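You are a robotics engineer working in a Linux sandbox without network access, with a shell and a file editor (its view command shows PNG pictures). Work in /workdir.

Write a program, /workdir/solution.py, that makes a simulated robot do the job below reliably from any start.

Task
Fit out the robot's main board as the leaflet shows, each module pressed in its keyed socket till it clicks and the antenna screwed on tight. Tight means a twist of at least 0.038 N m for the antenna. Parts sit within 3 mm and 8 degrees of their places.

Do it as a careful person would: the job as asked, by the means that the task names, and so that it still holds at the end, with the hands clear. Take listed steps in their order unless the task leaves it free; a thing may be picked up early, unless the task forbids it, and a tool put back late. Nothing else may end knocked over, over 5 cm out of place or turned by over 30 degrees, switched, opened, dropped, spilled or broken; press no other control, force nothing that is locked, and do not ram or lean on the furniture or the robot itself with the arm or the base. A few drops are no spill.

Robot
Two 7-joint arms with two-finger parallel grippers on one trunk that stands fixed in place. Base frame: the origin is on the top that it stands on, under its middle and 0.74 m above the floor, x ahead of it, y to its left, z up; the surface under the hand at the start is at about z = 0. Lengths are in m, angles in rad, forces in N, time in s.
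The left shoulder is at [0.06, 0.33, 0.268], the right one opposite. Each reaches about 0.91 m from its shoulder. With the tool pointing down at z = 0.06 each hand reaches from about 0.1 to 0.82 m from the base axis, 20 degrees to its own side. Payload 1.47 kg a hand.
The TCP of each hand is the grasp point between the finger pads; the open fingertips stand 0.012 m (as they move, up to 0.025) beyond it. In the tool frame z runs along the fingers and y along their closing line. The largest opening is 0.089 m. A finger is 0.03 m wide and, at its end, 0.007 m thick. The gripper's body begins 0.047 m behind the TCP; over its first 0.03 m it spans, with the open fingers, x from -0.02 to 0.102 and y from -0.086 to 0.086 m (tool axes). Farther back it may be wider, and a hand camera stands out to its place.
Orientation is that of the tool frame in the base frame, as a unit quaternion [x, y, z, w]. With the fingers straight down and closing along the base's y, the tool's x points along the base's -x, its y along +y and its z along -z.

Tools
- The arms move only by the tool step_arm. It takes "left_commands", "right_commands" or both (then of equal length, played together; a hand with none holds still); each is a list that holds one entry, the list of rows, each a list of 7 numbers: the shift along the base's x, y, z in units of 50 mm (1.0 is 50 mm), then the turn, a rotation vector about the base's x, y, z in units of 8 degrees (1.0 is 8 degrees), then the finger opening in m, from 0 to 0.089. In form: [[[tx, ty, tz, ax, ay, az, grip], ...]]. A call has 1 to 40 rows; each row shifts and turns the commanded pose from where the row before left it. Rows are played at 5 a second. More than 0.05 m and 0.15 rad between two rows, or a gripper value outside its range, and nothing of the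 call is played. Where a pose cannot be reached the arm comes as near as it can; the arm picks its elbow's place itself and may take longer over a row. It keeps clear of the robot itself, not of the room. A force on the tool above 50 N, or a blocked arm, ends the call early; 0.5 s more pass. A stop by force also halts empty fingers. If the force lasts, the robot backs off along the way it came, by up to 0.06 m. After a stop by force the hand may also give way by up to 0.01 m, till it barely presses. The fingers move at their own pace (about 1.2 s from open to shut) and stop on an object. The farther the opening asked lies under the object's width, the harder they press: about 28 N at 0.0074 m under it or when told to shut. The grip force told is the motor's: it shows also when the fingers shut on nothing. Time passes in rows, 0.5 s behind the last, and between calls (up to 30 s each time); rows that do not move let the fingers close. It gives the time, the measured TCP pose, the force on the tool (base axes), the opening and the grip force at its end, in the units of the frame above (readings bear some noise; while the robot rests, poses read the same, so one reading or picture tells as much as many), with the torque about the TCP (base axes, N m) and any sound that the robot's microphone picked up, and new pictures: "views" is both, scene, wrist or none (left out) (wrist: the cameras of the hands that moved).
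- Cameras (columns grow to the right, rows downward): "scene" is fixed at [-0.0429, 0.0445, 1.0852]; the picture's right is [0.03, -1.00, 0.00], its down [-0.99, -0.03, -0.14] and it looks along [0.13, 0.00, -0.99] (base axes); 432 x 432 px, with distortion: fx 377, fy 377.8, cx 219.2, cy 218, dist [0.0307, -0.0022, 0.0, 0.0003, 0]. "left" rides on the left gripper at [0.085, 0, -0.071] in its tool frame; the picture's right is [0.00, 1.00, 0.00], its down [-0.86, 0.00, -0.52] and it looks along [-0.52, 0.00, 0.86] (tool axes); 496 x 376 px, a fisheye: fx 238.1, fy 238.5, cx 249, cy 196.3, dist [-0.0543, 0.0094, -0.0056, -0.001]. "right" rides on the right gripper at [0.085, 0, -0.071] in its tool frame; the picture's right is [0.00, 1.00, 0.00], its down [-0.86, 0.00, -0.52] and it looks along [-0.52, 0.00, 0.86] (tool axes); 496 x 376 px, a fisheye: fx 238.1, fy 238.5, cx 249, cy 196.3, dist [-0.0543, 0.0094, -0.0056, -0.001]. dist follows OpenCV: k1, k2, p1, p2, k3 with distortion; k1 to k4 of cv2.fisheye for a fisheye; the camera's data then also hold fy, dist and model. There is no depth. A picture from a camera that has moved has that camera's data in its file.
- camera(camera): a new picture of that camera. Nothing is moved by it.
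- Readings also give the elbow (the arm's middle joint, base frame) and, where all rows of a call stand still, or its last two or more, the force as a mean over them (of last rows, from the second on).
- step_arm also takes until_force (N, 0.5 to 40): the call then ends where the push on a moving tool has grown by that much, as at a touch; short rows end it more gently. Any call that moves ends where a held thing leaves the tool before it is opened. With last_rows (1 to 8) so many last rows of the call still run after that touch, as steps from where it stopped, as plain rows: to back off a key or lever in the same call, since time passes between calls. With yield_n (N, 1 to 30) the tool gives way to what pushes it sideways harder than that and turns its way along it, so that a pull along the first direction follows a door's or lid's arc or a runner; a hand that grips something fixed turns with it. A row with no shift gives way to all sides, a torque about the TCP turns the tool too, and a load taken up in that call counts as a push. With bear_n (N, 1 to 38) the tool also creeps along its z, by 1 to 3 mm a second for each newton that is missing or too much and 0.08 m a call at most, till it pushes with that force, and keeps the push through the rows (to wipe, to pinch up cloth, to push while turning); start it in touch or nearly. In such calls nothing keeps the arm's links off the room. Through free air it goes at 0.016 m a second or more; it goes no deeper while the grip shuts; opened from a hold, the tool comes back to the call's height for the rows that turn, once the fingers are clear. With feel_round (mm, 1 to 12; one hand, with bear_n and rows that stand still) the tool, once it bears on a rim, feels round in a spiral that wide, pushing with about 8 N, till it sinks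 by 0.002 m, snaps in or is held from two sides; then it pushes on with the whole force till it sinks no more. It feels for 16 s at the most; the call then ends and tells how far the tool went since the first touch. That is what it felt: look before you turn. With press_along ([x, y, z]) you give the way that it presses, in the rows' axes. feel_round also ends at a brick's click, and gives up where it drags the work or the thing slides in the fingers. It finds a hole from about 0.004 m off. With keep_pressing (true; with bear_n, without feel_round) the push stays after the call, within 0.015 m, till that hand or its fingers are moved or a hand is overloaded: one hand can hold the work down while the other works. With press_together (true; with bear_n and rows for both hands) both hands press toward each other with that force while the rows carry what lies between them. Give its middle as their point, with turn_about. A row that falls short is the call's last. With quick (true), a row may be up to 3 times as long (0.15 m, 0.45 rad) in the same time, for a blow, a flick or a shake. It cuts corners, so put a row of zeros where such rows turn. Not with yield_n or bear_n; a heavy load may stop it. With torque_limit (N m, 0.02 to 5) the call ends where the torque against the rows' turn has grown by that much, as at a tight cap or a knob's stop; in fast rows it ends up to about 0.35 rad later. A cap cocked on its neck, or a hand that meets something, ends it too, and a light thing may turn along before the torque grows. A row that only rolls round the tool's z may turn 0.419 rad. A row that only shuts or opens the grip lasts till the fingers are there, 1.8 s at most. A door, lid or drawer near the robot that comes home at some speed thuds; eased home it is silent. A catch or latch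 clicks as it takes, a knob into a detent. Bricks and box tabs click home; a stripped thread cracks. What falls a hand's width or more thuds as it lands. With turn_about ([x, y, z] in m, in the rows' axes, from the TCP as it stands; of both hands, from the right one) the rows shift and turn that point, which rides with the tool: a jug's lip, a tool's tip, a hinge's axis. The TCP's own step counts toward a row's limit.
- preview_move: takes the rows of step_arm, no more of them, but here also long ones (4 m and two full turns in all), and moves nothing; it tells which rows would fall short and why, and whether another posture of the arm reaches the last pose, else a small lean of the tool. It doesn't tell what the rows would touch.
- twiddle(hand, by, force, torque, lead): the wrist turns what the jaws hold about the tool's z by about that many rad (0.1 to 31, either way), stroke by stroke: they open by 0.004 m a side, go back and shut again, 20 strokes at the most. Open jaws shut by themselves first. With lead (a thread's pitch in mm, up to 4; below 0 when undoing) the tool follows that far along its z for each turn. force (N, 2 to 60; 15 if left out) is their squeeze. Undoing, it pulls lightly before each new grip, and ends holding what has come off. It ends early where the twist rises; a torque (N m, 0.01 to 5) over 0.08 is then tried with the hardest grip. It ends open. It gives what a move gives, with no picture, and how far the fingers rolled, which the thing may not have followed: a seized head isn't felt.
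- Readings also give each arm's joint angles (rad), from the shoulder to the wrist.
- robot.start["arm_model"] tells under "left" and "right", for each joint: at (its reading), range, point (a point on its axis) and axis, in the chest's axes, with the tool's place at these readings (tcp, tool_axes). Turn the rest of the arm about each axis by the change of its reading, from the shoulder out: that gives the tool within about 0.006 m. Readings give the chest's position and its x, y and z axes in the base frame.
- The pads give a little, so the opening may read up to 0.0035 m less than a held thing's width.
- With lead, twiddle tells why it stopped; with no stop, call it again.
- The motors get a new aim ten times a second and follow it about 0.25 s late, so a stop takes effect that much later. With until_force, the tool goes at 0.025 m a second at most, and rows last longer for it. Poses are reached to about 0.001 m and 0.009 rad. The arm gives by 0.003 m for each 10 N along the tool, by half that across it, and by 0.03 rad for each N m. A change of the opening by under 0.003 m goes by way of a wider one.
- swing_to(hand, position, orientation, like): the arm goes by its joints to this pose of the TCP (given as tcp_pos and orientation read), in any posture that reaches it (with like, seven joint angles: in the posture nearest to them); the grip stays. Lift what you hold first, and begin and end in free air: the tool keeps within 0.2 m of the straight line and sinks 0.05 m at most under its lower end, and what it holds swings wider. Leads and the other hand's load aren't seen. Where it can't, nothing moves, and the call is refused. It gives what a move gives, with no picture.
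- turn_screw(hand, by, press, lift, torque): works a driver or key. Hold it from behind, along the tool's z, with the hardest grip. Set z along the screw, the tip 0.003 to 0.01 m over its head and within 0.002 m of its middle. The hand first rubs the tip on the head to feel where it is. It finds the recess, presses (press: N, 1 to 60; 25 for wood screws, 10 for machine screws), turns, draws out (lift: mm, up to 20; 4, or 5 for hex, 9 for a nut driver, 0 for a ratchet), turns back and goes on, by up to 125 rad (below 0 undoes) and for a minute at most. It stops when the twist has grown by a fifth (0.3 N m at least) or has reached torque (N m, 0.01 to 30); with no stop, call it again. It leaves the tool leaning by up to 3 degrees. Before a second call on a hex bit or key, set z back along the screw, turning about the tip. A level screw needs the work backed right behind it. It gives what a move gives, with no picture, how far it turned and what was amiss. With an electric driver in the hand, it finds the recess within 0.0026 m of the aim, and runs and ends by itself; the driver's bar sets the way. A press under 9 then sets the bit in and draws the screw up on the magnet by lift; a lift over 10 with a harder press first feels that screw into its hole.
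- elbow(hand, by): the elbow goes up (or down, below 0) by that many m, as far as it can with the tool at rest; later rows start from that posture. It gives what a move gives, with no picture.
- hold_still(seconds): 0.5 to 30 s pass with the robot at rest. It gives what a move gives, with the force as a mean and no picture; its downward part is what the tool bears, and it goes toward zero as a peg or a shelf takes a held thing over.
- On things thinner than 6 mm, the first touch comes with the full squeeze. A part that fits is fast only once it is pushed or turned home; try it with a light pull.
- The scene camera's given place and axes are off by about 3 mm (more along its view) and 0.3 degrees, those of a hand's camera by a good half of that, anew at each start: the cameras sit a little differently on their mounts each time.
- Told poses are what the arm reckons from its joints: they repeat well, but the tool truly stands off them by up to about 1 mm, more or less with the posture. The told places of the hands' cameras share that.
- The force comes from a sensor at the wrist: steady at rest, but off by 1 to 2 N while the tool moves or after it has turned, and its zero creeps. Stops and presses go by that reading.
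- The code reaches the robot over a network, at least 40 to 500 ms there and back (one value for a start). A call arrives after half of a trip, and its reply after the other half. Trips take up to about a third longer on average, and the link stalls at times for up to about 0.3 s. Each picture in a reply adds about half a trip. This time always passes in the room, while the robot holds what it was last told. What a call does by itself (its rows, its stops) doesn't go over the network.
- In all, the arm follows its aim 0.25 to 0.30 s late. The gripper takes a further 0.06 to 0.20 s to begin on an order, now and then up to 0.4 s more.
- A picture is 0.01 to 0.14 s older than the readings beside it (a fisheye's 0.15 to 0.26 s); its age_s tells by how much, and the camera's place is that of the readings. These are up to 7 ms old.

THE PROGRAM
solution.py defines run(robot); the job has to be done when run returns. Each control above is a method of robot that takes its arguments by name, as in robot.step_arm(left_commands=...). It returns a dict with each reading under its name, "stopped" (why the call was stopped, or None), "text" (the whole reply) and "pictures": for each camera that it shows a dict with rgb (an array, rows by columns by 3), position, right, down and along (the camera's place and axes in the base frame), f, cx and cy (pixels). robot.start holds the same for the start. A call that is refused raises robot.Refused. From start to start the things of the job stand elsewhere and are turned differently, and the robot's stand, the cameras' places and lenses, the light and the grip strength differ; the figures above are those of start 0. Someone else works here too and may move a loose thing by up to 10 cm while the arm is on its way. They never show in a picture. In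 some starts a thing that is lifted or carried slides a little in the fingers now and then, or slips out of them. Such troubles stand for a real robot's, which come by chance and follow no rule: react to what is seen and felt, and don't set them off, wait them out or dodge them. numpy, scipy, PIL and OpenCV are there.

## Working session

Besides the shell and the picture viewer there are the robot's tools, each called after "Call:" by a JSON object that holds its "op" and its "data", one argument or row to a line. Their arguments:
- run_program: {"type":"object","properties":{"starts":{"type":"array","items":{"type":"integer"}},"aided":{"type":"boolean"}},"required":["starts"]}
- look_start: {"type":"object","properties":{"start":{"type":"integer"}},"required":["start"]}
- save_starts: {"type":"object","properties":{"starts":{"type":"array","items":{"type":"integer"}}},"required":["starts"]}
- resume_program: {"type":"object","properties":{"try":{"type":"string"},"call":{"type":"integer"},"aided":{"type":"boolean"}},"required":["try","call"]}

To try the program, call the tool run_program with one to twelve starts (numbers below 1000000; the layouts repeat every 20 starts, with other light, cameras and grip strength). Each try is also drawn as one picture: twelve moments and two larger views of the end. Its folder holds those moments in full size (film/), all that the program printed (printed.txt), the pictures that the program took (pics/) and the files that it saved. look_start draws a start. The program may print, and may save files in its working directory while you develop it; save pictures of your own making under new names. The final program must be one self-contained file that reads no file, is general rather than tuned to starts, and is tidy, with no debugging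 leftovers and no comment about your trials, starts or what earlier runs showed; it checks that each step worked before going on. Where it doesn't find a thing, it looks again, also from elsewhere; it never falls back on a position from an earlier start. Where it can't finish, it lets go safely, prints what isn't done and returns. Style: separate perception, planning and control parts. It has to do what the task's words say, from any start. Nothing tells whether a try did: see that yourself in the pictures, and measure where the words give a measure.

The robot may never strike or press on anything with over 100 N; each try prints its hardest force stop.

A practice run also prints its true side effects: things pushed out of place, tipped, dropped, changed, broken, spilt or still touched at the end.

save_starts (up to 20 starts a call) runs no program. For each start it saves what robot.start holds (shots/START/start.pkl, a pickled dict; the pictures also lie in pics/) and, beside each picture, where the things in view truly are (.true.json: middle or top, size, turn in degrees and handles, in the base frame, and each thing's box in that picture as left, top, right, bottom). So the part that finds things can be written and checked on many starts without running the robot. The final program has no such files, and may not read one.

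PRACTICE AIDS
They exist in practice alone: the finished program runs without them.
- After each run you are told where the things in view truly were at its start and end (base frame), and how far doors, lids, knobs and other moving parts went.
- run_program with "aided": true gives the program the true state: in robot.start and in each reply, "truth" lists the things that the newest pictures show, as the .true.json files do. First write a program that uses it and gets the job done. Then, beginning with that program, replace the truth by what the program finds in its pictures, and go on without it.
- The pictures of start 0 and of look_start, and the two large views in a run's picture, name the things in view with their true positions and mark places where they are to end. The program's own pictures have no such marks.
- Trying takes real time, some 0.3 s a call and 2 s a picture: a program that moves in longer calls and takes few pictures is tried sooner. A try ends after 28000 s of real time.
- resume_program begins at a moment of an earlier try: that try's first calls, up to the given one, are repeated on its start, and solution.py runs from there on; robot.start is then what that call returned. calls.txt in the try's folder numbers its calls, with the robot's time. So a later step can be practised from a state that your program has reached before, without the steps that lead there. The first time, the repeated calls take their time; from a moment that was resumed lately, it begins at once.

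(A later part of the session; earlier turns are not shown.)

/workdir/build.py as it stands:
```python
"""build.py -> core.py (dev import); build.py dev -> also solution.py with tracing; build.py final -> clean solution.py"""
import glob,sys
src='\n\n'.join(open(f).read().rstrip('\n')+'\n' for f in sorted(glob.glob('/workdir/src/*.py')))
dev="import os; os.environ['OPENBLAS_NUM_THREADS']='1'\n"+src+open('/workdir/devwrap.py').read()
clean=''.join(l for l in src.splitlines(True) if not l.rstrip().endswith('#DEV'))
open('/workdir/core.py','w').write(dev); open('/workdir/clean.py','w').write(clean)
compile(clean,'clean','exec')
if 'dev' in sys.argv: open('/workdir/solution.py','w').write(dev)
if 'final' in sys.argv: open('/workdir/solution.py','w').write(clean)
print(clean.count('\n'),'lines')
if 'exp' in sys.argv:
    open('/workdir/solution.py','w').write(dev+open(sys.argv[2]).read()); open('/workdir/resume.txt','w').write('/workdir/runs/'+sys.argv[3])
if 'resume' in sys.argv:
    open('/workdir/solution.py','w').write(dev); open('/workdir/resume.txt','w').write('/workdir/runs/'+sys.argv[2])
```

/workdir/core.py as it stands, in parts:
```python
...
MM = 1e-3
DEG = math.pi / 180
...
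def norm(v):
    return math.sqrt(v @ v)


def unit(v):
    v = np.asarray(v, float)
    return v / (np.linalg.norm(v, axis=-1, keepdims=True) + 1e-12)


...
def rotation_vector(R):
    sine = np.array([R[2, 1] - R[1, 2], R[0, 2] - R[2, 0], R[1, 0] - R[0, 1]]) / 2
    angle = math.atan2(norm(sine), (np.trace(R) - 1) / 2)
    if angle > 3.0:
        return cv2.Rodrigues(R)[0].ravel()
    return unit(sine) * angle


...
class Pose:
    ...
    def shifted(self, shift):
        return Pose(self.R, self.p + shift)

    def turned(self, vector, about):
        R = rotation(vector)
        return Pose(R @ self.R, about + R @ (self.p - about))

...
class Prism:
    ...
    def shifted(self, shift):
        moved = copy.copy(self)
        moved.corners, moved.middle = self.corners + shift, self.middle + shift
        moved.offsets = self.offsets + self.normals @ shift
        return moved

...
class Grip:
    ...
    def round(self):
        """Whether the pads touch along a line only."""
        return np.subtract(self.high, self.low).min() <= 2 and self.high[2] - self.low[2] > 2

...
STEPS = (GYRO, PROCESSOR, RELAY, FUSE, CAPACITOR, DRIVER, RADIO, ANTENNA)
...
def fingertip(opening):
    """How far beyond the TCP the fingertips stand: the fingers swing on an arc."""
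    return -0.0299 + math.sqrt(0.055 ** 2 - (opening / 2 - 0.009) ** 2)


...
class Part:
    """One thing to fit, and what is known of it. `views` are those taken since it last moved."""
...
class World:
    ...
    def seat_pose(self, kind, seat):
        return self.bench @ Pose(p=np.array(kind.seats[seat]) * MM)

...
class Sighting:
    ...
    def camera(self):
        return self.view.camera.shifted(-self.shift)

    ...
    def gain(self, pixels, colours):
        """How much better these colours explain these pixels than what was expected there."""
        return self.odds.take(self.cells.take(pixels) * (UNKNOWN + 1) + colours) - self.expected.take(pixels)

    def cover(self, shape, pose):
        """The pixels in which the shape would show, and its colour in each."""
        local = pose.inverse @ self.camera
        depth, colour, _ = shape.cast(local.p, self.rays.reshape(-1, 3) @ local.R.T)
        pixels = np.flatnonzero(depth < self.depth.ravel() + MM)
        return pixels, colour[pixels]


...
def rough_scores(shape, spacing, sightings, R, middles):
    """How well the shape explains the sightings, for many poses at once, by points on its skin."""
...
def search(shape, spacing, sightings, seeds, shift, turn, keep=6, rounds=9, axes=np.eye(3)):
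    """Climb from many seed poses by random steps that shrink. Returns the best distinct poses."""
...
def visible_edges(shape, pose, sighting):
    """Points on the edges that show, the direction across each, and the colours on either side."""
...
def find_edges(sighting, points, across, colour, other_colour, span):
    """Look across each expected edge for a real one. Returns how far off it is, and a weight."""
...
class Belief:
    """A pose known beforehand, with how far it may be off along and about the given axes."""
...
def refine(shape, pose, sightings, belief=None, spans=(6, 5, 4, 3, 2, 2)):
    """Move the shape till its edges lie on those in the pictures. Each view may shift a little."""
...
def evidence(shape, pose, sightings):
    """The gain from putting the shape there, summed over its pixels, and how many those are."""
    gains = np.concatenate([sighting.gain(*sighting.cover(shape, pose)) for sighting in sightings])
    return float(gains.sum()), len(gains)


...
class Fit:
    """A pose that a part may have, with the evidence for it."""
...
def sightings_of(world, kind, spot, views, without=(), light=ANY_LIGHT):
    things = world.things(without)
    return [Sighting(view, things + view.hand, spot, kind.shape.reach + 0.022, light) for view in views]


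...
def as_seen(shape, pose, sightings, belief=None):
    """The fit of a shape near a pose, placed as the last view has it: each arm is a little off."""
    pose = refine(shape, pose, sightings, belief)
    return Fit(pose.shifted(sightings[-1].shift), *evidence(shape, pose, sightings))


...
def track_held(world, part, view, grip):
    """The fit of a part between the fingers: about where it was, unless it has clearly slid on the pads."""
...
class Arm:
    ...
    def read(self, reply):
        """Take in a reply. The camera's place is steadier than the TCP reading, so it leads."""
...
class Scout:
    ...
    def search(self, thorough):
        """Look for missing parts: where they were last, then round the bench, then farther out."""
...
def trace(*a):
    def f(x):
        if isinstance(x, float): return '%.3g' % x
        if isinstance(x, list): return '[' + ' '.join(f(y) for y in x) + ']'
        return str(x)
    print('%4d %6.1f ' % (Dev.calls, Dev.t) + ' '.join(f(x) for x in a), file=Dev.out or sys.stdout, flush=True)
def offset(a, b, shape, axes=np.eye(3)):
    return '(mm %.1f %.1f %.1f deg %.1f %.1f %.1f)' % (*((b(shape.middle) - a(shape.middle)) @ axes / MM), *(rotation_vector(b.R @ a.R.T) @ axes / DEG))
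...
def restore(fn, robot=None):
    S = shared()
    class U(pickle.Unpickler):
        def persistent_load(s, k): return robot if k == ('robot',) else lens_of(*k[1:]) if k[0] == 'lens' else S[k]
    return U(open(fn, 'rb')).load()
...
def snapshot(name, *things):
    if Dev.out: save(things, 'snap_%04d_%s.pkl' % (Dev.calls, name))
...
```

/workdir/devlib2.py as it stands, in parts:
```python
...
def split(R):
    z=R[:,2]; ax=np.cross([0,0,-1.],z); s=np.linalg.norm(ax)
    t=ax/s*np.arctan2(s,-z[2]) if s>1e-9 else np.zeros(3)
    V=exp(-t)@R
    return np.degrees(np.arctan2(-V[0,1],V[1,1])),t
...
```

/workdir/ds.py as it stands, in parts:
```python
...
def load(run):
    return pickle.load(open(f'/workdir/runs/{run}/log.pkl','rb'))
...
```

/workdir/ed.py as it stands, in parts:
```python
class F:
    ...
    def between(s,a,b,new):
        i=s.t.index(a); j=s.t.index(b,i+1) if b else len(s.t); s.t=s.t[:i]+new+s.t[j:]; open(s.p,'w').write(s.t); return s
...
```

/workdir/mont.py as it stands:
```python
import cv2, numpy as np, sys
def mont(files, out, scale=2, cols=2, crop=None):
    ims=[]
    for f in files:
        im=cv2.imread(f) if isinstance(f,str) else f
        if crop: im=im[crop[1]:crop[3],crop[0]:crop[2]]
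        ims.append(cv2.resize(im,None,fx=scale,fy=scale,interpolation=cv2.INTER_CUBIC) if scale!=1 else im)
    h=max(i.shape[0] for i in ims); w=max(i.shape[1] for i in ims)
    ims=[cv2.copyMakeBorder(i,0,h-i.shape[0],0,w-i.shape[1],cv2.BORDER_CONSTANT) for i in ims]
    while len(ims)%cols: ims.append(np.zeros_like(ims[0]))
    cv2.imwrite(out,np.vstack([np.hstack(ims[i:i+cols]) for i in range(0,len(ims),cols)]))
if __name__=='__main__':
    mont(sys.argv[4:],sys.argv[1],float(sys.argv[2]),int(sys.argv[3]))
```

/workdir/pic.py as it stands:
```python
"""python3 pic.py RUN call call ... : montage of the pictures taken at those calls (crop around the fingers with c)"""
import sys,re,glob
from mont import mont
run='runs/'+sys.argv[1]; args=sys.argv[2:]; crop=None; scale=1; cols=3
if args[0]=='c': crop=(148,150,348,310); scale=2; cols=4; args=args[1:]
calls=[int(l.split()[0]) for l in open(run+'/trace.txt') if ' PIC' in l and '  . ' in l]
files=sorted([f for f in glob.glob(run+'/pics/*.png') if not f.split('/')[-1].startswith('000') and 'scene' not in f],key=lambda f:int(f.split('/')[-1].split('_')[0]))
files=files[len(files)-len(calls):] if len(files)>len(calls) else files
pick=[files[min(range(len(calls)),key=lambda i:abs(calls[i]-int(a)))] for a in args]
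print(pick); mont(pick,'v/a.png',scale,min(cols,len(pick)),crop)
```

Call:
{"op": "resume_program", "data": {
  "try": "022_start9",
  "call": 248,
  "aided": true
}}

```text
start 9: the program ran to its end; ended at 652 s after 3 calls; force stops 0; side effects: none; picture: runs/028_start9/film.png
truly, at the start (base frame, m): gyro module middle [0.393, -0.079, 0.008], turned 95.0 degrees; processor board middle [0.504, -0.228, 0.013], turned 95.0 degrees; fuse middle [0.091, 0.189, 0.014], turned -119.0 degrees; fuse middle [0.461, 0.206, 0.014], turned -135.0 degrees; relay middle [0.253, -0.098, 0.018], turned -95.0 degrees; capacitor middle [0.164, -0.107, 0.023], turned -83.0 degrees; capacitor middle [0.183, 0.034, 0.023], turned -39.0 degrees; driver card middle [0.523, 0.341, 0.021], turned 15.0 degrees; driver card middle [0.467, 0.098, 0.021], turned -172.0 degrees; driver card middle [0.195, 0.126, 0.021], turned 102.0 degrees; driver card middle [0.129, 0.139, 0.021], turned 35.0 degrees; radio module middle [0.479, -0.026, 0.013], turned -85.0 degrees; antenna middle [0.302, -0.249, 0.038], turned -90.0 degrees; leaflet middle [0.636, 0.063, 0.133], turned -98.0 degrees
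truly, at the end (base frame, m): processor board middle [0.334, 0.05, 0.04], turned -90.0 degrees; fuse middle [0.27, 0.086, 0.04], turned -90.0 degrees; fuse middle [0.27, 0.051, 0.04], turned 90.0 degrees; relay middle [0.272, 0.014, 0.041], turned -89.0 degrees; capacitor middle [0.394, 0.026, 0.05], turned -90.0 degrees; capacitor middle [0.394, 0.074, 0.05], turned -89.0 degrees; driver card middle [0.305, -0.014, 0.047], turned -90.0 degrees; driver card middle [0.355, -0.013, 0.048], turned -90.0 degrees; driver card middle [0.355, 0.114, 0.047], turned -90.0 degrees; driver card middle [0.305, 0.115, 0.047], turned -90.0 degrees; radio module middle [0.479, -0.026, 0.013], turned -85.0 degrees; antenna middle [0.302, -0.249, 0.038], turned -90.0 degrees; leaflet middle [0.636, 0.063, 0.133], turned -98.0 degrees
[ 0.3046 -0.0132  0.0704] [-1.0, -0.7, -0.2] [-0.11, -0.03, 0.05] 0]]
stopped in row 1 (left hand): the force on the tool changed by as much as was asked; the commanded pose now lies on the row's line, as far along as the tool got
[ 0.3048 -0.0121  0.0693] ('driver card', [0.305, -0.014, 0.047], 0)
after 15 up [ 0.3059 -0.0102  0.0814]
sim 652 real 5 cpu 1 calls 246
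```

```bash
cd /workdir
cat > t9.py <<'E'
from core import *
import glob
rows={}
for run in ('022_start9','022_start12','022_start6'):
  for fn in sorted(glob.glob(f'runs/{run}/ck_*.pkl')):
    job,calls,_=restore(fn)
    if calls>{'022_start9':250,'022_start12':200,'022_start6':330}[run]: break
    w=job.world; arm=job.rig.at_hand
    if not w.bench or not arm or arm.held: continue
    v=arm.view
    for k in STEPS[:6]:
      for s in range(len(k.seats)):
        there=[p for p in w.parts if p.kind is k and p.seat==s]
        p=there[0] if there else Part(k,w.seat_pose(k,s))
        if norm(p.middle-v.camera.p)>0.17: continue
        sg,=sightings_of(w,k,p.middle,[v],[p]); px,col=sg.cover(k.shape,p.pose)
        if len(px)<400: continue
        g=sg.gain(px,col); bare=((g<-2)&(sg.expected.take(px)>0)).mean(); plus=(g>2).mean()
        rows.setdefault((k.name,bool(there)),[]).append((bare,g.mean(),plus))
for k in sorted(rows):
    a=np.array(rows[k]); print(k,len(a),'bare',np.percentile(a[:,0],[0,10,50,90,100]).round(2),'gain',np.percentile(a[:,1],[0,10,50,90,100]).round(1))
E
python3 build.py; python3 t9.py; python3 pic.py 022_start9 184 211 231 255
```

```text
2512 lines
('capacitor', False) 18 bare [0.43 0.75 0.88 0.94 0.96] gain [-5.1 -4.9 -4.5 -3.9 -2.1]
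('capacitor', True) 15 bare [0.01 0.02 0.04 0.1  0.11] gain [2.1 2.5 3.5 4.5 4.7]
('driver card', False) 52 bare [0.17 0.39 0.6  0.76 0.81] gain [-4.3 -4.  -3.2 -2.1 -0.8]
('driver card', True) 11 bare [0.05 0.07 0.12 0.18 0.19] gain [-0.4  0.2  1.3  1.9  2.5]
('fuse', False) 15 bare [0.66 0.67 0.78 0.85 0.86] gain [-4.3 -4.2 -3.6 -3.1 -2.9]
('fuse', True) 12 bare [0.04 0.05 0.08 0.18 0.19] gain [1.2 1.8 3.9 4.6 4.7]
('gyro module', True) 3 bare [0.04 0.04 0.04 0.08 0.09] gain [3.4 3.4 3.6 4.1 4.2]
('processor board', False) 3 bare [0.87 0.87 0.91 0.92 0.93] gain [-4.8 -4.8 -4.7 -4.7 -4.7]
('processor board', True) 17 bare [0.   0.01 0.02 0.05 0.06] gain [3.1 3.7 4.  4.3 4.7]
('relay', False) 4 bare [0.82 0.85 0.92 0.97 0.99] gain [-4.9 -4.9 -4.8 -4.5 -4.4]
('relay', True) 8 bare [0.01 0.01 0.03 0.06 0.09] gain [4.1 4.2 4.6 5.  5.1]
['runs/022_start9/pics/221_left.png', 'runs/022_start9/pics/252_right.png', 'runs/022_start9/pics/274_right.png', 'runs/022_start9/pics/300_left.png']
```

View /workdir/v/a.png

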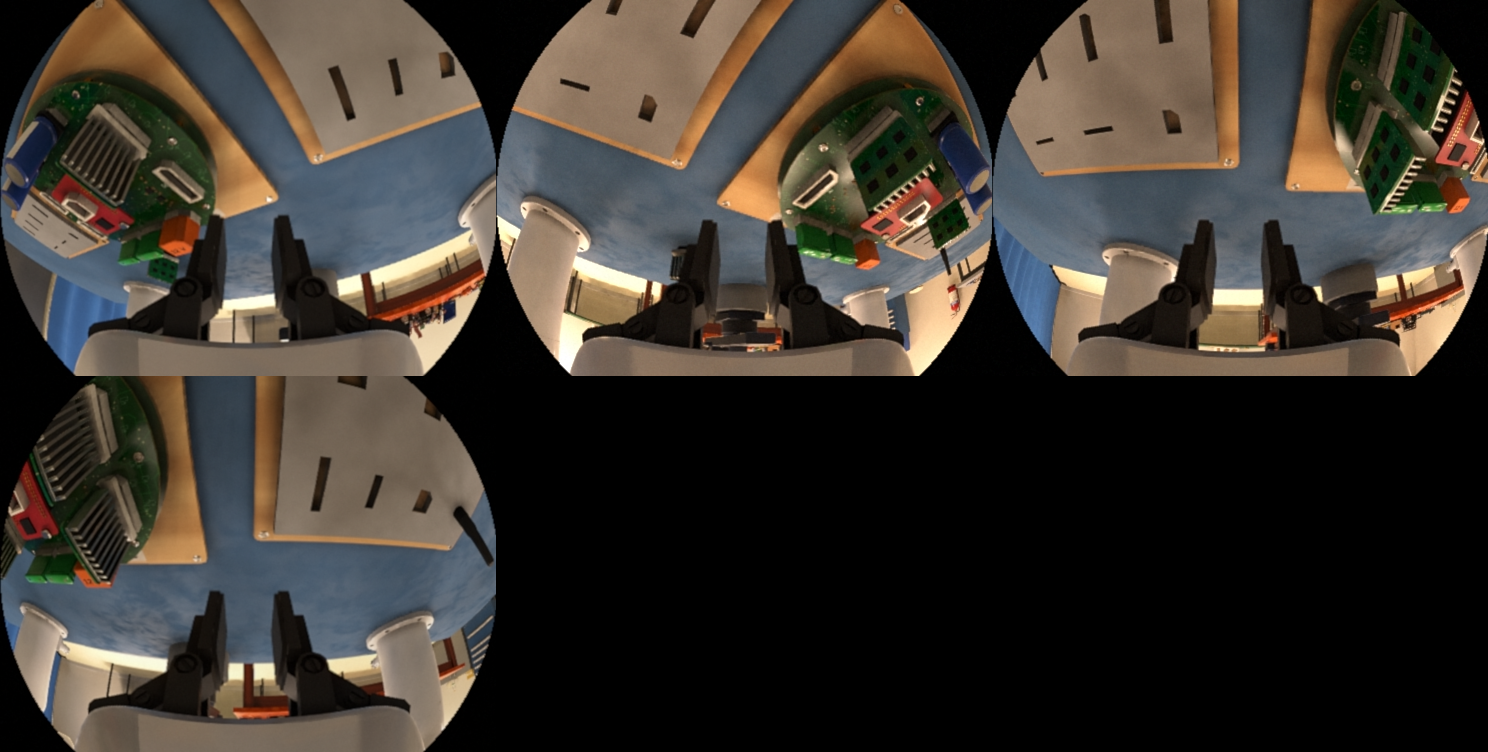

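```bash
cd /workdir; grep -v "  \. \|preview" runs/022_start15/trace.txt | awk '$1>=64 && $1<=135' | cut -c1-220 | head -70; echo; for s in 6 12; do grep -n -B7 "SETBACK" runs/022_start$s/trace.txt | grep -v "  \. \| go " | awk -F'[-:]' '$1<600' | cut -c1-230 | head -40; done
```

```text
  64  141.2 sits processor board q 4.8 area 6580 (mm 0.6 -0.1 0.5 deg 0.1 -0.0 0.0) at 0.284 -0.100 0.040 tilt 0 TRUE-EST(0.1 0.1 -0.2 tilt 0 yaw -0.1)
  64  141.2 ROUND relay real 173 cpu 30
  69  147.4 go right [ 0.3378 -0.1979  0.081 ] legs [7] twist 0.29
  71  151.7 go right [ 0.3209 -0.2438  0.0758] legs [15] twist 0.20
  71  151.7 examine relay q 4.9 lead 645 [False False] at 0.376 -0.221 0.014 tilt 0 TRUE-EST(0.3 0.2 -0.0 tilt 0 yaw 0.0)
  71  151.7       bare antenna share 0.13 of 270, gain 1.7
  71  151.7       bare antenna share 0.12 of 369, gain 1.5
  71  151.7       bare capacitor share 0.10 of 1925, gain 3.7
  71  151.7 PICK relay right moves 1 axis 1 tilt 0 opening 0.032 tcp [ 0.379  -0.2162  0.0366]
  73  155.0 go right [ 0.379  -0.2162  0.0612] legs [3] twist 0.30
  73  155.0 sight relay False (mm -0.1 -0.0 0.0 deg -0.0 -0.0 -0.0) at 0.376 -0.221 0.014 tilt 0 TRUE-EST(0.4 0.3 -0.0 tilt 0 yaw 0.1)
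  73  155.0       bare capacitor share 0.12 of 1868, gain 3.6
  74  158.1 sight relay False (mm 0.0 0.1 -0.0 deg -0.0 -0.0 -0.1) at 0.376 -0.221 0.014 tilt 0 TRUE-EST(0.4 0.2 0.0 tilt 0 yaw 0.1)
  76  161.6 held firm 8047 slid 7964 area 1941 (mm -0.3 0.1 -0.1 deg -0.0 0.0 0.0) (mm -1.3 0.0 0.9 deg -0.0 0.6 0.0)
  76  161.6 sight_held relay q 3.9 at 0.376 -0.222 0.039 tilt 0 TRUE-EST(0.5 -0.4 0.0 tilt 0 yaw 0.2)
  76  161.6 ROUND relay real 210 cpu 32
  76  161.6 DROP relay seat None tilt 0 part tilt 0 [ 0.46 -0.44 -0.  ]
  78  165.8 go right [ 0.4664 -0.4399  0.0612] legs [2 8 2] twist 0.57
  78  165.8 held firm 9684 slid 10207 area 1938 (mm -0.1 0.0 0.0 deg -0.0 0.0 0.0) (mm 5.2 -0.1 -5.2 deg -0.0 -19.1 -0.0)
  78  165.8 sight_held relay q 4.8 at 0.460 -0.440 0.038 tilt 0 TRUE-EST(0.1 -0.6 0.7 tilt 0 yaw 0.1)
  79  169.3 put down at height 0.1 F [-0.1, -0.2, 0.2] T [0.03, -0.04, 0.01]
  81  172.3 after release at 0.460 -0.440 0.014 tilt 0 TRUE-EST(1.0 -1.0 -0.1 tilt 0 yaw 0.0)
  81  172.3 ROUND relay real 228 cpu 32
  83  173.9 go right [ 0.3945 -0.44    0.0615] legs [2] twist 0.61
  85  177.1 go right [ 0.3808 -0.4414  0.0524] legs [10] twist 0.51
  85  177.1 examine relay q 5.0 lead 847 [False False] at 0.461 -0.441 0.014 tilt 0 TRUE-EST(0.4 -0.2 -0.1 tilt 0 yaw -0.2)
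  85  177.1       bare radio module share 0.11 of 161, gain 1.5
  85  177.1 ROUND relay real 235 cpu 33
  85  177.1 PICK relay right moves 1 axis 1 tilt 0 opening 0.032 tcp [ 0.4666 -0.4408  0.0366]
  87  182.2 go right [ 0.4666 -0.4408  0.0612] legs [2 10 2] twist 0.51
  87  182.2 sight relay False (mm -0.2 0.5 0.2 deg 0.0 0.0 0.1) at 0.460 -0.440 0.014 tilt 0 TRUE-EST(0.6 -0.7 -0.3 tilt 0 yaw -0.3)
  87  182.2       bare capacitor share 0.11 of 1162, gain 3.7
  88  185.2 sight relay False (mm -0.0 0.0 -0.1 deg -0.0 -0.0 0.0) at 0.460 -0.440 0.014 tilt 0 TRUE-EST(0.6 -0.7 -0.2 tilt 0 yaw -0.3)
  90  188.5 held firm 9520 slid 9422 area 1940 (mm -0.2 0.1 -0.0 deg 0.0 0.0 0.0) (mm -1.7 0.1 1.6 deg 0.0 1.0 0.0)
  90  188.5 sight_held relay q 4.7 at 0.460 -0.440 0.039 tilt 0 TRUE-EST(0.1 -0.1 -0.5 tilt 0 yaw -0.3)
  90  188.5 ROUND relay real 247 cpu 33
  90  188.5 DROP relay seat None tilt 0 part tilt 0 [ 0.46 -0.44 -0.  ]
  92  190.1 go right [ 0.4668 -0.4399  0.0612] legs [1] twist 0.57
  92  190.1 held firm 9751 slid 10107 area 1941 (mm -0.1 0.0 0.1 deg 0.0 0.0 0.0) (mm 3.7 -0.0 -3.2 deg -0.0 -15.8 0.0)
  92  190.1 sight_held relay q 4.8 at 0.460 -0.440 0.039 tilt 0 TRUE-EST(0.7 -0.4 -0.2 tilt 0 yaw 0.2)
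  93  193.2 put down at height 0.3 F [0.0, 0.3, 0.5] T [-0.05, 0.0, 0.0]
  95  196.2 after release at 0.460 -0.440 0.014 tilt 0 TRUE-EST(-0.0 -1.0 -0.1 tilt 0 yaw 0.0)
  95  196.2 ROUND relay real 256 cpu 33
  97  197.8 go right [ 0.3945 -0.44    0.0615] legs [2] twist 0.61
  99  201.0 go right [ 0.3808 -0.4386  0.0524] legs [10] twist 0.65
  99  201.0 examine relay q 5.2 lead 774 [False False] at 0.460 -0.440 0.014 tilt 0 TRUE-EST(-0.2 -1.1 -0.4 tilt 0 yaw 0.5)
  99  201.0       bare capacitor share 0.15 of 629, gain 3.2
  99  201.0 ROUND relay real 261 cpu 34
  99  201.0 PICK relay right moves 1 axis 1 tilt 0 opening 0.032 tcp [ 0.4662 -0.44    0.037 ]
 101  205.8 go right [ 0.4662 -0.44    0.0616] legs [2 10 2] twist 0.54
 101  205.8 sight relay False (mm -0.1 -0.5 -0.1 deg -0.0 -0.0 0.2) at 0.460 -0.440 0.014 tilt 0 TRUE-EST(-0.1 -0.6 -0.3 tilt 0 yaw 0.3)
 101  205.8       bare capacitor share 0.11 of 1169, gain 3.8
 102  208.8 sight relay False (mm -0.1 0.2 -0.1 deg 0.0 0.0 0.1) at 0.460 -0.440 0.014 tilt 0 TRUE-EST(-0.1 -0.8 -0.3 tilt 0 yaw 0.3)
 104  212.2 held firm 9576 slid 9483 area 1934 (mm -0.2 0.1 0.0 deg 0.0 0.0 0.0) (mm -1.2 0.1 1.2 deg 0.0 0.5 0.0)
 104  212.2 sight_held relay q 4.7 at 0.460 -0.440 0.039 tilt 0 TRUE-EST(0.1 -0.5 -0.7 tilt 0 yaw 0.1)
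 104  212.2 ROUND relay real 271 cpu 34
 104  212.2 DROP relay seat None tilt 0 part tilt 0 [ 0.46 -0.44 -0.  ]
 106  213.6 go right [ 0.4659 -0.4399  0.0612] legs [1] twist 0.59
 106  213.6 held firm 9594 slid 9504 area 1933 (mm -0.1 0.1 0.1 deg 0.0 0.0 0.0) (mm -1.0 -0.0 1.1 deg 0.0 1.0 -0.0)
 106  213.6 sight_held relay q 4.7 at 0.460 -0.440 0.039 tilt 0 TRUE-EST(0.7 -0.5 -0.6 tilt 0 yaw 0.1)
 107  216.9 put down at height 0.3 F [0.2, -0.2, 0.5] T [0.01, 0.02, 0.01]
 109  219.9 after release at 0.460 -0.440 0.014 tilt 0 TRUE-EST(-0.0 -0.0 -0.1 tilt 0 yaw 0.0)
 109  219.9 ROUND relay real 278 cpu 34
 111  221.5 go right [ 0.3945 -0.44    0.0615] legs [2] twist 0.63
 113  224.7 go right [ 0.3808 -0.4414  0.0524] legs [10] twist 0.53
 113  224.7 examine relay q 5.0 lead 677 [False False] at 0.461 -0.440 0.014 tilt 0 TRUE-EST(-0.6 0.4 0.0 tilt 0 yaw -0.1)
 113  224.7       bare radio module share 0.15 of 163, gain 1.2
 113  224.7 ROUND relay real 283 cpu 35
 113  224.7 PICK relay right moves 1 axis 1 tilt 0 opening 0.032 tcp [ 0.4666 -0.4404  0.0365]
 115  229.8 go right [ 0.4666 -0.4404  0.0611] legs [2 10 2] twist 0.53

117-  47  107.6 sight_held gyro module q 4.3 at 0.501 0.218 0.027 tilt 0 TRUE-EST(-1.0 -0.3 -0.0 tilt 0 yaw 0.3)
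118-  47  107.6 ROUND gyro module real 139 cpu 36
119-  47  107.6 DROP gyro module seat 0 tilt 0 part tilt 0 [ 0.3335 -0.0515  0.0275]
122-  49  112.7 held firm 2020 slid 2405 area 1290 (mm 0.4 0.0 0.5 deg -0.0 0.0 0.0) (mm -1.8 0.0 3.8 deg -0.0 -3.3 0.0)
123-  49  112.7 sight_held gyro module q 1.8 at 0.331 -0.051 0.052 tilt 4 TRUE-EST(0.7 0.2 0.5 tilt 0 yaw 0.3)
124:  49  112.7 SETBACK the gyro module has slid in the fingers
--
152-  66  146.1 sight processor board False (mm 0.8 0.4 -0.2 deg -0.0 -0.0 0.1) at 0.166 -0.257 0.014 tilt 0 TRUE-EST(-1.8 0.4 -0.8 tilt 0 yaw 0.3)
153-  66  146.1       bare antenna share 0.45 of 695, gain -0.6
154-  66  146.1       bare capacitor share 0.14 of 769, gain 3.2
155:  66  146.1 SETBACK something nearby has moved
--
192-  85  193.9 examine relay q 5.1 lead 945 [False False] at 0.480 -0.185 0.015 tilt 0 TRUE-EST(-1.4 1.0 -1.1 tilt 0 yaw -0.4)
193-  85  193.9       bare antenna share 0.71 of 6, gain -2.9
194-  85  193.9 PICK relay left moves 1 axis 0 tilt 0 opening 0.036 tcp [ 0.4817 -0.1929  0.0376]
197-  87  201.5       bare relay share 1.00 of 1750, gain -6.1
198-  87  201.5 sight relay True (mm -0.0 0.1 0.0 deg 0.0 -0.0 -0.0) at 0.480 -0.185 0.015 tilt 0 TRUE-EST(-1.4 0.9 -1.1 tilt 0 yaw -0.4)
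199:  87  201.5 SETBACK the relay is not as it was seen before
--
--
--
--
--
--
246- 133  330.3       bare capacitor share 1.00 of 2298, gain -5.5
247- 133  330.3 sight capacitor True (mm -0.1 -0.1 -0.1 deg 0.0 -0.0 0.1) at 0.199 -0.254 0.023 tilt 0 TRUE-EST(1.2 -0.3 0.0 tilt 0 yaw 1.3)
248: 133  330.3 SETBACK the capacitor is not as it was seen before
--
365- 199  492.1 sits driver card q -0.5 area 1742 (mm -0.9 -0.6 -1.1 deg 2.5 -1.1 0.4) at 0.356 0.014 0.048 tilt 3 TRUE-EST(0.5 -1.2 0.2 tilt 3 yaw -0.3)
370- 203  500.1 sits driver card q 1.0 area 7396 (mm 0.7 -1.3 -0.1 deg 1.7 1.8 0.3) at 0.355 0.014 0.047 tilt 2 TRUE-EST(0.7 -0.6 0.6 tilt 3 yaw -0.3)
371: 203  500.1 SETBACK the driver card is not in its place
```

```bash
cd /workdir; cat > t10.py <<'E'
from core import *
import core, glob
core.trace=lambda *a:None
def edge_score(shape, pose, sightings):
    total=0.0; n=0
    for s in sightings:
        pts, across, c, oc = visible_edges(shape, pose, s)
        if len(pts):
            off, w = find_edges(s, pts, across, c, oc, 2)
            pixel = np.linalg.norm(pts - s.camera.p, axis=1) / s.view.lens.focal[0]
            m = w*pixel**2*np.exp(-(off/pixel/0.9)**2)
            total += (m - 0.25*np.where(c==oc,0.4,1)).sum(); n+=len(pts)
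    return total, n
def cands(world, part, view, grip):
    shape, axes = part.kind.shape, view.tool.R
    sightings = sightings_of(world, part.kind, part.middle, [view], [part])
    twist = (1.5 if grip.round else 0.2) * DEG
    def fitted(pose, shift, turn):
        p = refine(shape, pose, sightings, Belief(pose, (shift, 0.3 * MM, shift), (twist, turn, twist), axes))
        f = Fit(p.shifted(sightings[-1].shift), *evidence(shape, p, sightings)); f.edge=edge_score(shape,p,sightings); return f
    firm = fitted(part.pose, 0.3 * MM, 0.2 * DEG)
    seeds = [part.pose.turned(axes[:, 1] * angle * DEG, view.tool(fingertip(view.opening) * Z - 0.008 * Z)) for angle in range(-40, 41, 10)]
    rough = search(shape, round(shape.reach / 6, 4), sightings, seeds, (3 * MM, 0, 3 * MM), (0, 6 * DEG, 0), keep=3, rounds=6, axes=axes)
    return [firm]+[fitted(pose, 3 * MM, 6 * DEG) for pose in [firm.pose] + rough]
out=[]
for run,last in (('022_start9',250),('022_start12',200),('022_start6',330),('022_start15',100))[int(sys.argv[1])::2]:
  for fn in sorted(glob.glob(f'runs/{run}/snap_*held.pkl')):
    if int(fn.split('_')[-2])>last: break
    world,part,view,grip=restore(fn); p0=part.pose; ax=view.tool.R; shape=part.kind.shape
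    rec=[]
    for d,a in ((0,0),(3,0),(2,12),(1,-7)):
        part.pose=p0.turned(ax[:,1]*a*DEG, view.tool(fingertip(view.opening) * Z - 0.008 * Z)).shifted(-ax[:,2]*d*MM)
        fs=cands(world,part,view,grip)
        rec.append([(f.gain,f.area,*f.edge,*((f.pose(shape.middle)-p0(shape.middle))@ax/MM)[[0,2]],(rotation_vector(f.pose.R@p0.R.T)@ax/DEG)[1]) for f in fs])
    out.append((fn,part.kind.name,rec))
pickle.dump(out,open(f'held{sys.argv[1]}.pkl','wb'))
E
(python3 t10.py 0 & python3 t10.py 1; wait); cat > t11.py <<'E'
import pickle,numpy as np
np.set_printoptions(precision=1,suppress=True,linewidth=200)
D=pickle.load(open('held0.pkl','rb'))+pickle.load(open('held1.pkl','rb'))
print(len(D))
for lam in (0,5,10,20,40,1000):
  for rel,ab in ((0.04,200),(0.02,100),(0.0,100)):
    res=[]
    for j in range(4):
        bad=[]
        for fn,k,rec in D:
            a=np.array(rec[j]); s=a[:,0]+lam*a[:,2]
            b=1+np.argmax(s[1:]); ch=b if s[b]>s[0]+rel*abs(a[0,0])+ab*(1+lam/10) else 0
            bad.append(np.hypot(*a[ch,4:6])>2.2 or abs(a[ch,6])>4)
        res.append(sum(bad))
    print(lam,rel,ab,res)
E
python3 t11.py
```

```text
77
0 0.04 200 [np.int64(4), np.int64(45), np.int64(45), np.int64(47)]
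0 0.02 100 [np.int64(8), np.int64(35), np.int64(43), np.int64(41)]
0 0.0 100 [np.int64(12), np.int64(31), np.int64(41), np.int64(32)]
5 0.04 200 [np.int64(4), np.int64(46), np.int64(45), np.int64(48)]
5 0.02 100 [np.int64(6), np.int64(34), np.int64(42), np.int64(39)]
5 0.0 100 [np.int64(11), np.int64(31), np.int64(41), np.int64(34)]
10 0.04 200 [np.int64(4), np.int64(46), np.int64(44), np.int64(50)]
10 0.02 100 [np.int64(7), np.int64(32), np.int64(41), np.int64(36)]
10 0.0 100 [np.int64(10), np.int64(29), np.int64(40), np.int64(31)]
20 0.04 200 [np.int64(3), np.int64(48), np.int64(44), np.int64(48)]
20 0.02 100 [np.int64(6), np.int64(30), np.int64(42), np.int64(32)]
20 0.0 100 [np.int64(8), np.int64(26), np.int64(39), np.int64(29)]
40 0.04 200 [np.int64(1), np.int64(51), np.int64(44), np.int64(49)]
40 0.02 100 [np.int64(6), np.int64(30), np.int64(40), np.int64(34)]
40 0.0 100 [np.int64(7), np.int64(25), np.int64(40), np.int64(33)]
1000 0.04 200 [np.int64(0), np.int64(49), np.int64(47), np.int64(46)]
1000 0.02 100 [np.int64(7), np.int64(30), np.int64(41), np.int64(34)]
1000 0.0 100 [np.int64(7), np.int64(30), np.int64(41), np.int64(34)]
```

```bash
cd /workdir; python3 - <<'E'
s=open('t10.py').read()
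a=s.index('def cands'); b=s.index('out=[]')
s=s[:a]+'''def cands(world, part, view, grip):
    shape, y = part.kind.shape, view.tool.R[:, 1]
    down = unit(y * y[2] - Z); axes = np.array([np.cross(y, down), y, down]).T
    sightings = sightings_of(world, part.kind, part.middle, [view], [part])
    twist = (1.5 if grip.round else 0.2) * DEG
    def fitted(pose, shift, turn):
        p = refine(shape, pose, sightings, Belief(pose, (0.3 * MM, 0.3 * MM, shift), (twist, turn, twist), axes), spans=(4,3,2,2))
        f = Fit(p.shifted(sightings[-1].shift), *evidence(shape, p, sightings)); f.edge=edge_score(shape,p,sightings); return f
    def best(angles):
        poses = [part.pose.turned(y * a * DEG, view.tool(fingertip(view.opening) * Z - 0.007 * Z)).shifted(down * t * MM) for a in angles for t in range(-8, 16)]
        sightings[0].shift = np.zeros(3)
        sc = rough_scores(shape, round(shape.reach / 10, 4), sightings, np.array([p.R for p in poses]), np.array([p(shape.middle) for p in poses]))
        return poses[np.argmax(sc)]
    return [fitted(part.pose, 0.3 * MM, 0.2 * DEG), fitted(best([0]), 2 * MM, 0.2 * DEG), fitted(best(range(3, 43, 3)), 2 * MM, 3 * DEG), fitted(best(range(-3, -43, -3)), 2 * MM, 3 * DEG)]
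'''+s[b:]
s=s.replace(".shifted(-ax[:,2]*d*MM)",".shifted(Z*d*MM)").replace("(1,-7))","(1,-7),(0,-20))")
open('t10.py','w').write(s)
E
(python3 t10.py 0 & python3 t10.py 1; wait); cat > t11.py <<'E'
import pickle,numpy as np
np.set_printoptions(precision=1,suppress=True,linewidth=200)
D=pickle.load(open('held0.pkl','rb'))+pickle.load(open('held1.pkl','rb'))
print(len(D))
for lam in (0,10,20,40):
  for rel,ab,rel2,ab2 in ((0.04,200,0.04,200),(0.02,100,0.02,100),(0.0,100,0.02,150),(0.0,60,0.0,100)):
    res=[];who=[]
    for j in range(5):
        bad=[]
        for fn,k,rec in D:
            a=np.array(rec[j]); s=a[:,0]+lam*a[:,2]
            m1=rel*abs(a[0,0])+ab*(1+lam/10); m2=m1+rel2*abs(a[0,0])+ab2*(1+lam/10)
            ch=np.argmax(s-[0,m1,m2,m2])
            bad.append(np.hypot(*a[ch,4:6])>2.2 or abs(a[ch,6])>4)
            if j==0 and bad[-1]: who.append(k[:3]+fn.split('_')[-2])
        res.append(int(sum(bad)))
    print(lam,rel,ab,res,who)
E
python3 t11.py
```

```text
77
0 0.04 200 [5, 29, 54, 63, 43] ['gyr0049', 'dri0287', 'dri0290', 'dri0293', 'gyr0047']
0 0.02 100 [6, 18, 48, 48, 27] ['gyr0049', 'dri0287', 'dri0290', 'dri0293', 'gyr0047', 'fus0100']
0 0.0 100 [7, 11, 47, 48, 28] ['gyr0047', 'gyr0049', 'dri0287', 'dri0290', 'dri0293', 'gyr0047', 'fus0100']
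0 0.0 60 [9, 12, 39, 39, 25] ['gyr0047', 'gyr0049', 'fus0163', 'cap0218', 'dri0287', 'dri0290', 'dri0293', 'gyr0047', 'fus0100']
10 0.04 200 [3, 31, 54, 61, 47] ['gyr0049', 'dri0287', 'dri0290']
10 0.02 100 [5, 13, 48, 48, 31] ['gyr0049', 'dri0287', 'dri0290', 'dri0293', 'gyr0047']
10 0.0 100 [5, 11, 49, 49, 32] ['gyr0049', 'dri0287', 'dri0290', 'dri0293', 'gyr0047']
10 0.0 60 [5, 9, 42, 41, 29] ['gyr0049', 'dri0287', 'dri0290', 'dri0293', 'gyr0047']
20 0.04 200 [2, 34, 54, 59, 49] ['gyr0049', 'dri0290']
20 0.02 100 [5, 16, 48, 48, 34] ['gyr0049', 'dri0287', 'dri0290', 'dri0293', 'gyr0047']
20 0.0 100 [4, 9, 49, 51, 37] ['gyr0049', 'dri0287', 'dri0290', 'dri0293']
20 0.0 60 [5, 10, 45, 45, 30] ['gyr0049', 'dri0287', 'dri0290', 'dri0293', 'gyr0047']
40 0.04 200 [0, 38, 54, 58, 50] []
40 0.02 100 [4, 18, 48, 50, 36] ['gyr0049', 'dri0287', 'dri0290', 'dri0293']
40 0.0 100 [4, 11, 51, 53, 41] ['gyr0049', 'dri0287', 'dri0290', 'dri0293']
40 0.0 60 [4, 9, 46, 46, 33] ['gyr0049', 'dri0287', 'dri0290', 'dri0293']
```

```bash
cd /workdir; cat >> t11.py <<'E'
for fn,k,rec in D:
    a=np.array(rec[0]); s=a[:,0]+20*a[:,2]
    if s[1:].max()>s[0]+150: print(fn,k); print(np.c_[s-s[0],a[:,[0,2,4,5,6]]])
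E
python3 t11.py | tail -n +18; grep -E "sight_held|PICK|DROP|pressed" runs/022_start6/trace.txt | awk '$1>=280 && $1<=296' | cut -c1-200
```

```text
runs/022_start9/snap_0047_held.pkl gyro module
[[   0.  7442.3   39.9   -0.4   -0.1    0. ]
 [ -13.6 7446.    39.1   -0.2   -0.3    0. ]
 [ 427.1 7871.4   39.8    0.7   -0.6    4.2]
 [ 492.4 7831.8   45.1   -0.7    0.6    1.2]]
runs/022_start9/snap_0049_held.pkl gyro module
[[   0.  5633.2   28.9   -0.1   -0.     0. ]
 [ -11.8 5627.7   28.6   -0.1   -0.1    0. ]
 [ 228.2 5777.6   33.1    0.4    0.2    3.2]
 [  79.5 5761.9   26.5   -1.     1.3   -0.2]]
runs/022_start9/snap_0065_held.pkl processor board
[[    0.  40561.3    40.5    -0.4     0.2     0.1]
 [   36.1 40564.8    42.1    -0.5     0.2     0. ]
 [ -187.8 40360.     41.2    -0.1     0.1     0.8]
 [  274.6 40875.     38.6    -0.6     0.1    -0.3]]
runs/022_start9/snap_0085_held.pkl relay
[[    0.  11862.1     5.2    -0.      0.      0. ]
 [   10.1 11850.5     6.3    -0.1     0.3    -0. ]
 [  188.6 11987.      8.4     0.6    -0.1     4.3]
 [   77.1 11943.7     5.     -0.2     0.4    -5.7]]
runs/022_start9/snap_0199_held.pkl driver card
[[   0.  6406.8   28.7   -0.1    0.     0. ]
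 [ 211.5 6555.3   31.9   -0.4    1.4    0. ]
 [ 178.  6540.9   30.9    0.     0.1    2. ]
 [ -91.7 6390.2   25.    -1.4    5.5  -16.2]]
runs/022_start6/snap_0049_held.pkl gyro module
[[   0.  1881.2   -1.7    0.3    0.4    0. ]
 [ 707.1 2351.1   10.1    0.1    2.3   -0. ]
 [ 743.6 2312.6   13.9    0.5    1.8   -1.1]
 [ 816.1 2347.5   15.8   -0.5    2.6   -2.5]]
runs/022_start6/snap_0075_held.pkl processor board
[[    0.  32288.7    85.6    -0.1     0.3     0. ]
 [  -40.3 32237.7    86.2    -0.1     0.4     0. ]
 [ -231.9 32160.     80.5     0.      0.3     0.3]
 [  302.1 32623.4    84.     -0.3     0.4    -0.3]]
runs/022_start6/snap_0143_held.pkl fuse
[[   0.  2486.4  -11.7    0.3    0.2   -0. ]
 [-118.7 2255.2   -6.1    0.4    0.5   -0. ]
 [-326.  2140.9  -10.7    2.5   -3.9   21.7]
 [ 349.  2669.6   -3.4   -0.5    1.2   -3.9]]
runs/022_start6/snap_0161_held.pkl fuse
[[   0.  1760.9   -2.8   -0.2   -0.2    0. ]
 [  16.7 1695.7    1.2   -0.7   -0.8    0. ]
 [ 186.3 1812.8    3.9    0.6   -0.4    6.4]
 [-153.6 1590.5   -2.    -2.1   -1.1   -8.7]]
runs/022_start6/snap_0163_held.pkl fuse
[[   0.  3005.5    6.2   -0.2   -0.2    0. ]
 [  57.9 3100.6    4.4    2.6   -2.3    0. ]
 [ 242.  3167.4   10.2    2.7   -0.9   10. ]
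 [-122.7 2963.     2.2    2.2   -2.5   -2.3]]
runs/022_start6/snap_0287_held.pkl driver card
[[   0.  1409.4    6.9   -0.     0.    -0. ]
 [ 613.4 1854.1   15.3   -0.5    3.8    0. ]
 [ 503.7 1801.8   12.4    0.3    2.9    4. ]
 [ 652.3 1872.    16.4   -1.     4.4   -0.9]]
runs/022_start6/snap_0290_held.pkl driver card
[[   0.  1574.5    6.7   -0.     0.     0. ]
 [ 674.7 2045.9   16.8   -0.5    4.     0. ]
 [ 644.3 2019.    16.6    0.2    3.4    2.5]
 [ 735.7 2334.9    5.4   -9.4    2.1  -39.8]]
runs/022_start6/snap_0293_held.pkl driver card
[[   0.  1996.7    6.4   -0.     0.    -0. ]
 [ 477.4 2281.5   16.    -0.3    2.8    0. ]
 [ 234.9 2153.3   10.3    1.4    1.5    5.8]
 [ 459.6 2446.6    6.9   -7.9    2.5  -33.9]]
runs/022_start12/snap_0047_held.pkl gyro module
[[  0.   32.9   0.5   0.    0.2   0. ]
 [ 23.8  34.7   1.6  -0.1   0.5   0. ]
 [614.  844.8  -9.4   3.9  -6.7  27.7]
 [ 54.9  16.    4.1  -0.5   0.9  -1. ]]
runs/022_start12/snap_0067_held.pkl processor board
[[    0.  25055.9    59.9    -0.      0.1     0. ]
 [  -11.2 25046.     59.9    -0.      0.1     0. ]
 [  -40.1 25008.1    60.3     0.3    -0.2     0.4]
 [  166.8 25182.5    62.     -0.3     0.4    -0.2]]
runs/022_start12/snap_0100_held.pkl fuse
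[[   0.  1104.9   -8.    -0.1   -0.     0. ]
 [  -9.  1101.1   -8.2   -0.1   -0.     0. ]
 [ 317.2 1392.6   -6.5    4.3    5.7   42.1]
 [  92.  1150.8   -5.7   -4.     9.6  -38.9]]
runs/022_start12/snap_0159_held.pkl capacitor
[[    0.  10480.2     9.9    -0.2    -0.     -0. ]
 [   25.7 10490.1    10.7    -0.2     0.     -0. ]
 [    2.4 10489.7     9.5     0.2    -0.7    -0.7]
 [  150.9 10606.2    11.1    -0.4     0.     -0.7]]
runs/022_start12/snap_0161_held.pkl capacitor
[[    0.   9626.3    -1.5    -0.1    -0.     -0. ]
 [   -3.3  9634.3    -2.     -0.1     0.     -0. ]
 [  -77.5  9582.9    -3.2     0.2    -0.2    -0. ]
 [  333.9 10056.7    -6.3    -0.3     0.8    -2.9]]
runs/022_start12/snap_0177_held.pkl capacitor
[[    0.  11264.7    51.5    -0.2     0.2    -0. ]
 [   81.2 11298.5    53.9    -0.3     0.4    -0. ]
 [  -62.5 11238.9    49.7     0.      0.1     0.1]
 [  173.6 11368.9    55.     -0.6     0.6    -0.2]]
 280  681.5 PICK driver card right moves 1 axis 0 tilt 5 opening 0.0252 tcp [0.2045 0.2454 0.0525]
 285  694.8 sight_held driver card q 2.7 at 0.204 0.245 0.043 tilt 0 TRUE-EST(0.9 -0.2 -0.1 tilt 1 yaw -0.1)
 285  694.8 DROP driver card seat 3 tilt 5 part tilt 0 [ 0.3044 -0.1154  0.0275]
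 287  700.8 sight_held driver card q 0.7 at 0.305 -0.115 0.071 tilt 0 TRUE-EST(1.0 0.7 -3.0 tilt 0 yaw 0.5)
 289  711.0 pressed {'force': 15, 'feel_round': 3} height 5.6 side [ 0.0898 -2.0756] False F [-0.22, -1.04, 6.83] T [-0.03, -0.08, -0.01]
 290  712.4 sight_held driver card q 0.8 at 0.302 -0.114 0.078 tilt 2 TRUE-EST(1.0 -0.2 -3.5 tilt 4 yaw -0.3)
 292  732.6 pressed {'force': 15, 'feel_round': 4} height 2.9 side [-0.6647 -0.6286] True F [-0.71, -0.54, 8.01] T [0.01, 0.0, 0.02]
 293  734.0 sight_held driver card q 1.0 at 0.306 -0.112 0.073 tilt 2 TRUE-EST(-0.5 0.5 -2.0 tilt 2 yaw -0.4)
 295  746.1 pressed {'force': 15, 'feel_round': 5} height 1.7 side [-0.227  -0.7608] True F [0.14, -0.96, 8.21] T [0.06, 0.03, 0.01]
```

```bash
cd /workdir; cat ed.py; python3 - <<'E'
from ed import F
F('36').between('def track_held', None, '''def track_held(world, part, view, grip):
    """The fit of a part between the fingers: where it was, unless it has clearly slid or swung on the pads.
    One camera cannot tell every such shift from every other, so it is taken to slide up or down."""
    shape, closing = part.kind.shape, view.tool.R[:, 1]
    down = unit(closing * closing[2] - Z)
    axes = np.array([np.cross(closing, down), closing, down]).T
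    sightings = sightings_of(world, part.kind, part.middle, [view], [part])
    twist = (1.5 if grip.round else 0.2) * DEG

    def fitted(pose, slide, turn):
        return as_seen(shape, pose, sightings, Belief(pose, (0.3 * MM, 0.3 * MM, slide), (twist, turn, twist), axes))

    def likeliest(angles):
        pads = view.tool((fingertip(view.opening) - 7 * MM) * Z)
        poses = [part.pose.turned(closing * angle * DEG, pads).shifted(down * way * MM)
                 for angle in angles for way in range(-8, 16)]
        scores = rough_scores(shape, round(shape.reach / 10, 4), sightings, np.array([pose.R for pose in poses]),
                              np.array([pose(shape.middle) for pose in poses]))
        return poses[np.argmax(scores)]

    slid, swung = likeliest([0]), likeliest(range(-60, 61, 4))
    firm, slid, swung = fitted(part.pose, 0.3 * MM, 0.2 * DEG), fitted(slid, 2 * MM, 0.2 * DEG), fitted(swung, 2 * MM, 3 * DEG)
    trace('held', 'firm %.0f slid %.0f swung %.0f area %d' % (firm.gain, slid.gain, swung.gain, firm.area), *[offset(part.pose, f.pose, shape, axes) for f in (firm, slid, swung)]) #DEV
    snapshot('held', world, part, view, grip) #DEV
    best = slid if slid.gain > firm.gain + 0.01 * abs(firm.gain) + 120 else firm
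    return swung if swung.quality > 1.5 and swung.gain > best.gain + 0.08 * abs(best.gain) + 600 else best
''')
E
```

```text
class F:
    def __init__(s,name):
        import glob; s.p=glob.glob('/workdir/src/%s*.py'%name)[0]; s.t=open(s.p).read()
    def rep(s,a,b,n=1):
        assert s.t.count(a)>=1,('missing',a[:80]); assert n==0 or s.t.count(a)==n,('count',s.t.count(a),a[:80]); s.t=s.t.replace(a,b); open(s.p,'w').write(s.t); return s
    def between(s,a,b,new):
        i=s.t.index(a); j=s.t.index(b,i+1) if b else len(s.t); s.t=s.t[:i]+new+s.t[j:]; open(s.p,'w').write(s.t); return s
    def add(s,new): s.t+=new; open(s.p,'w').write(s.t); return s
```

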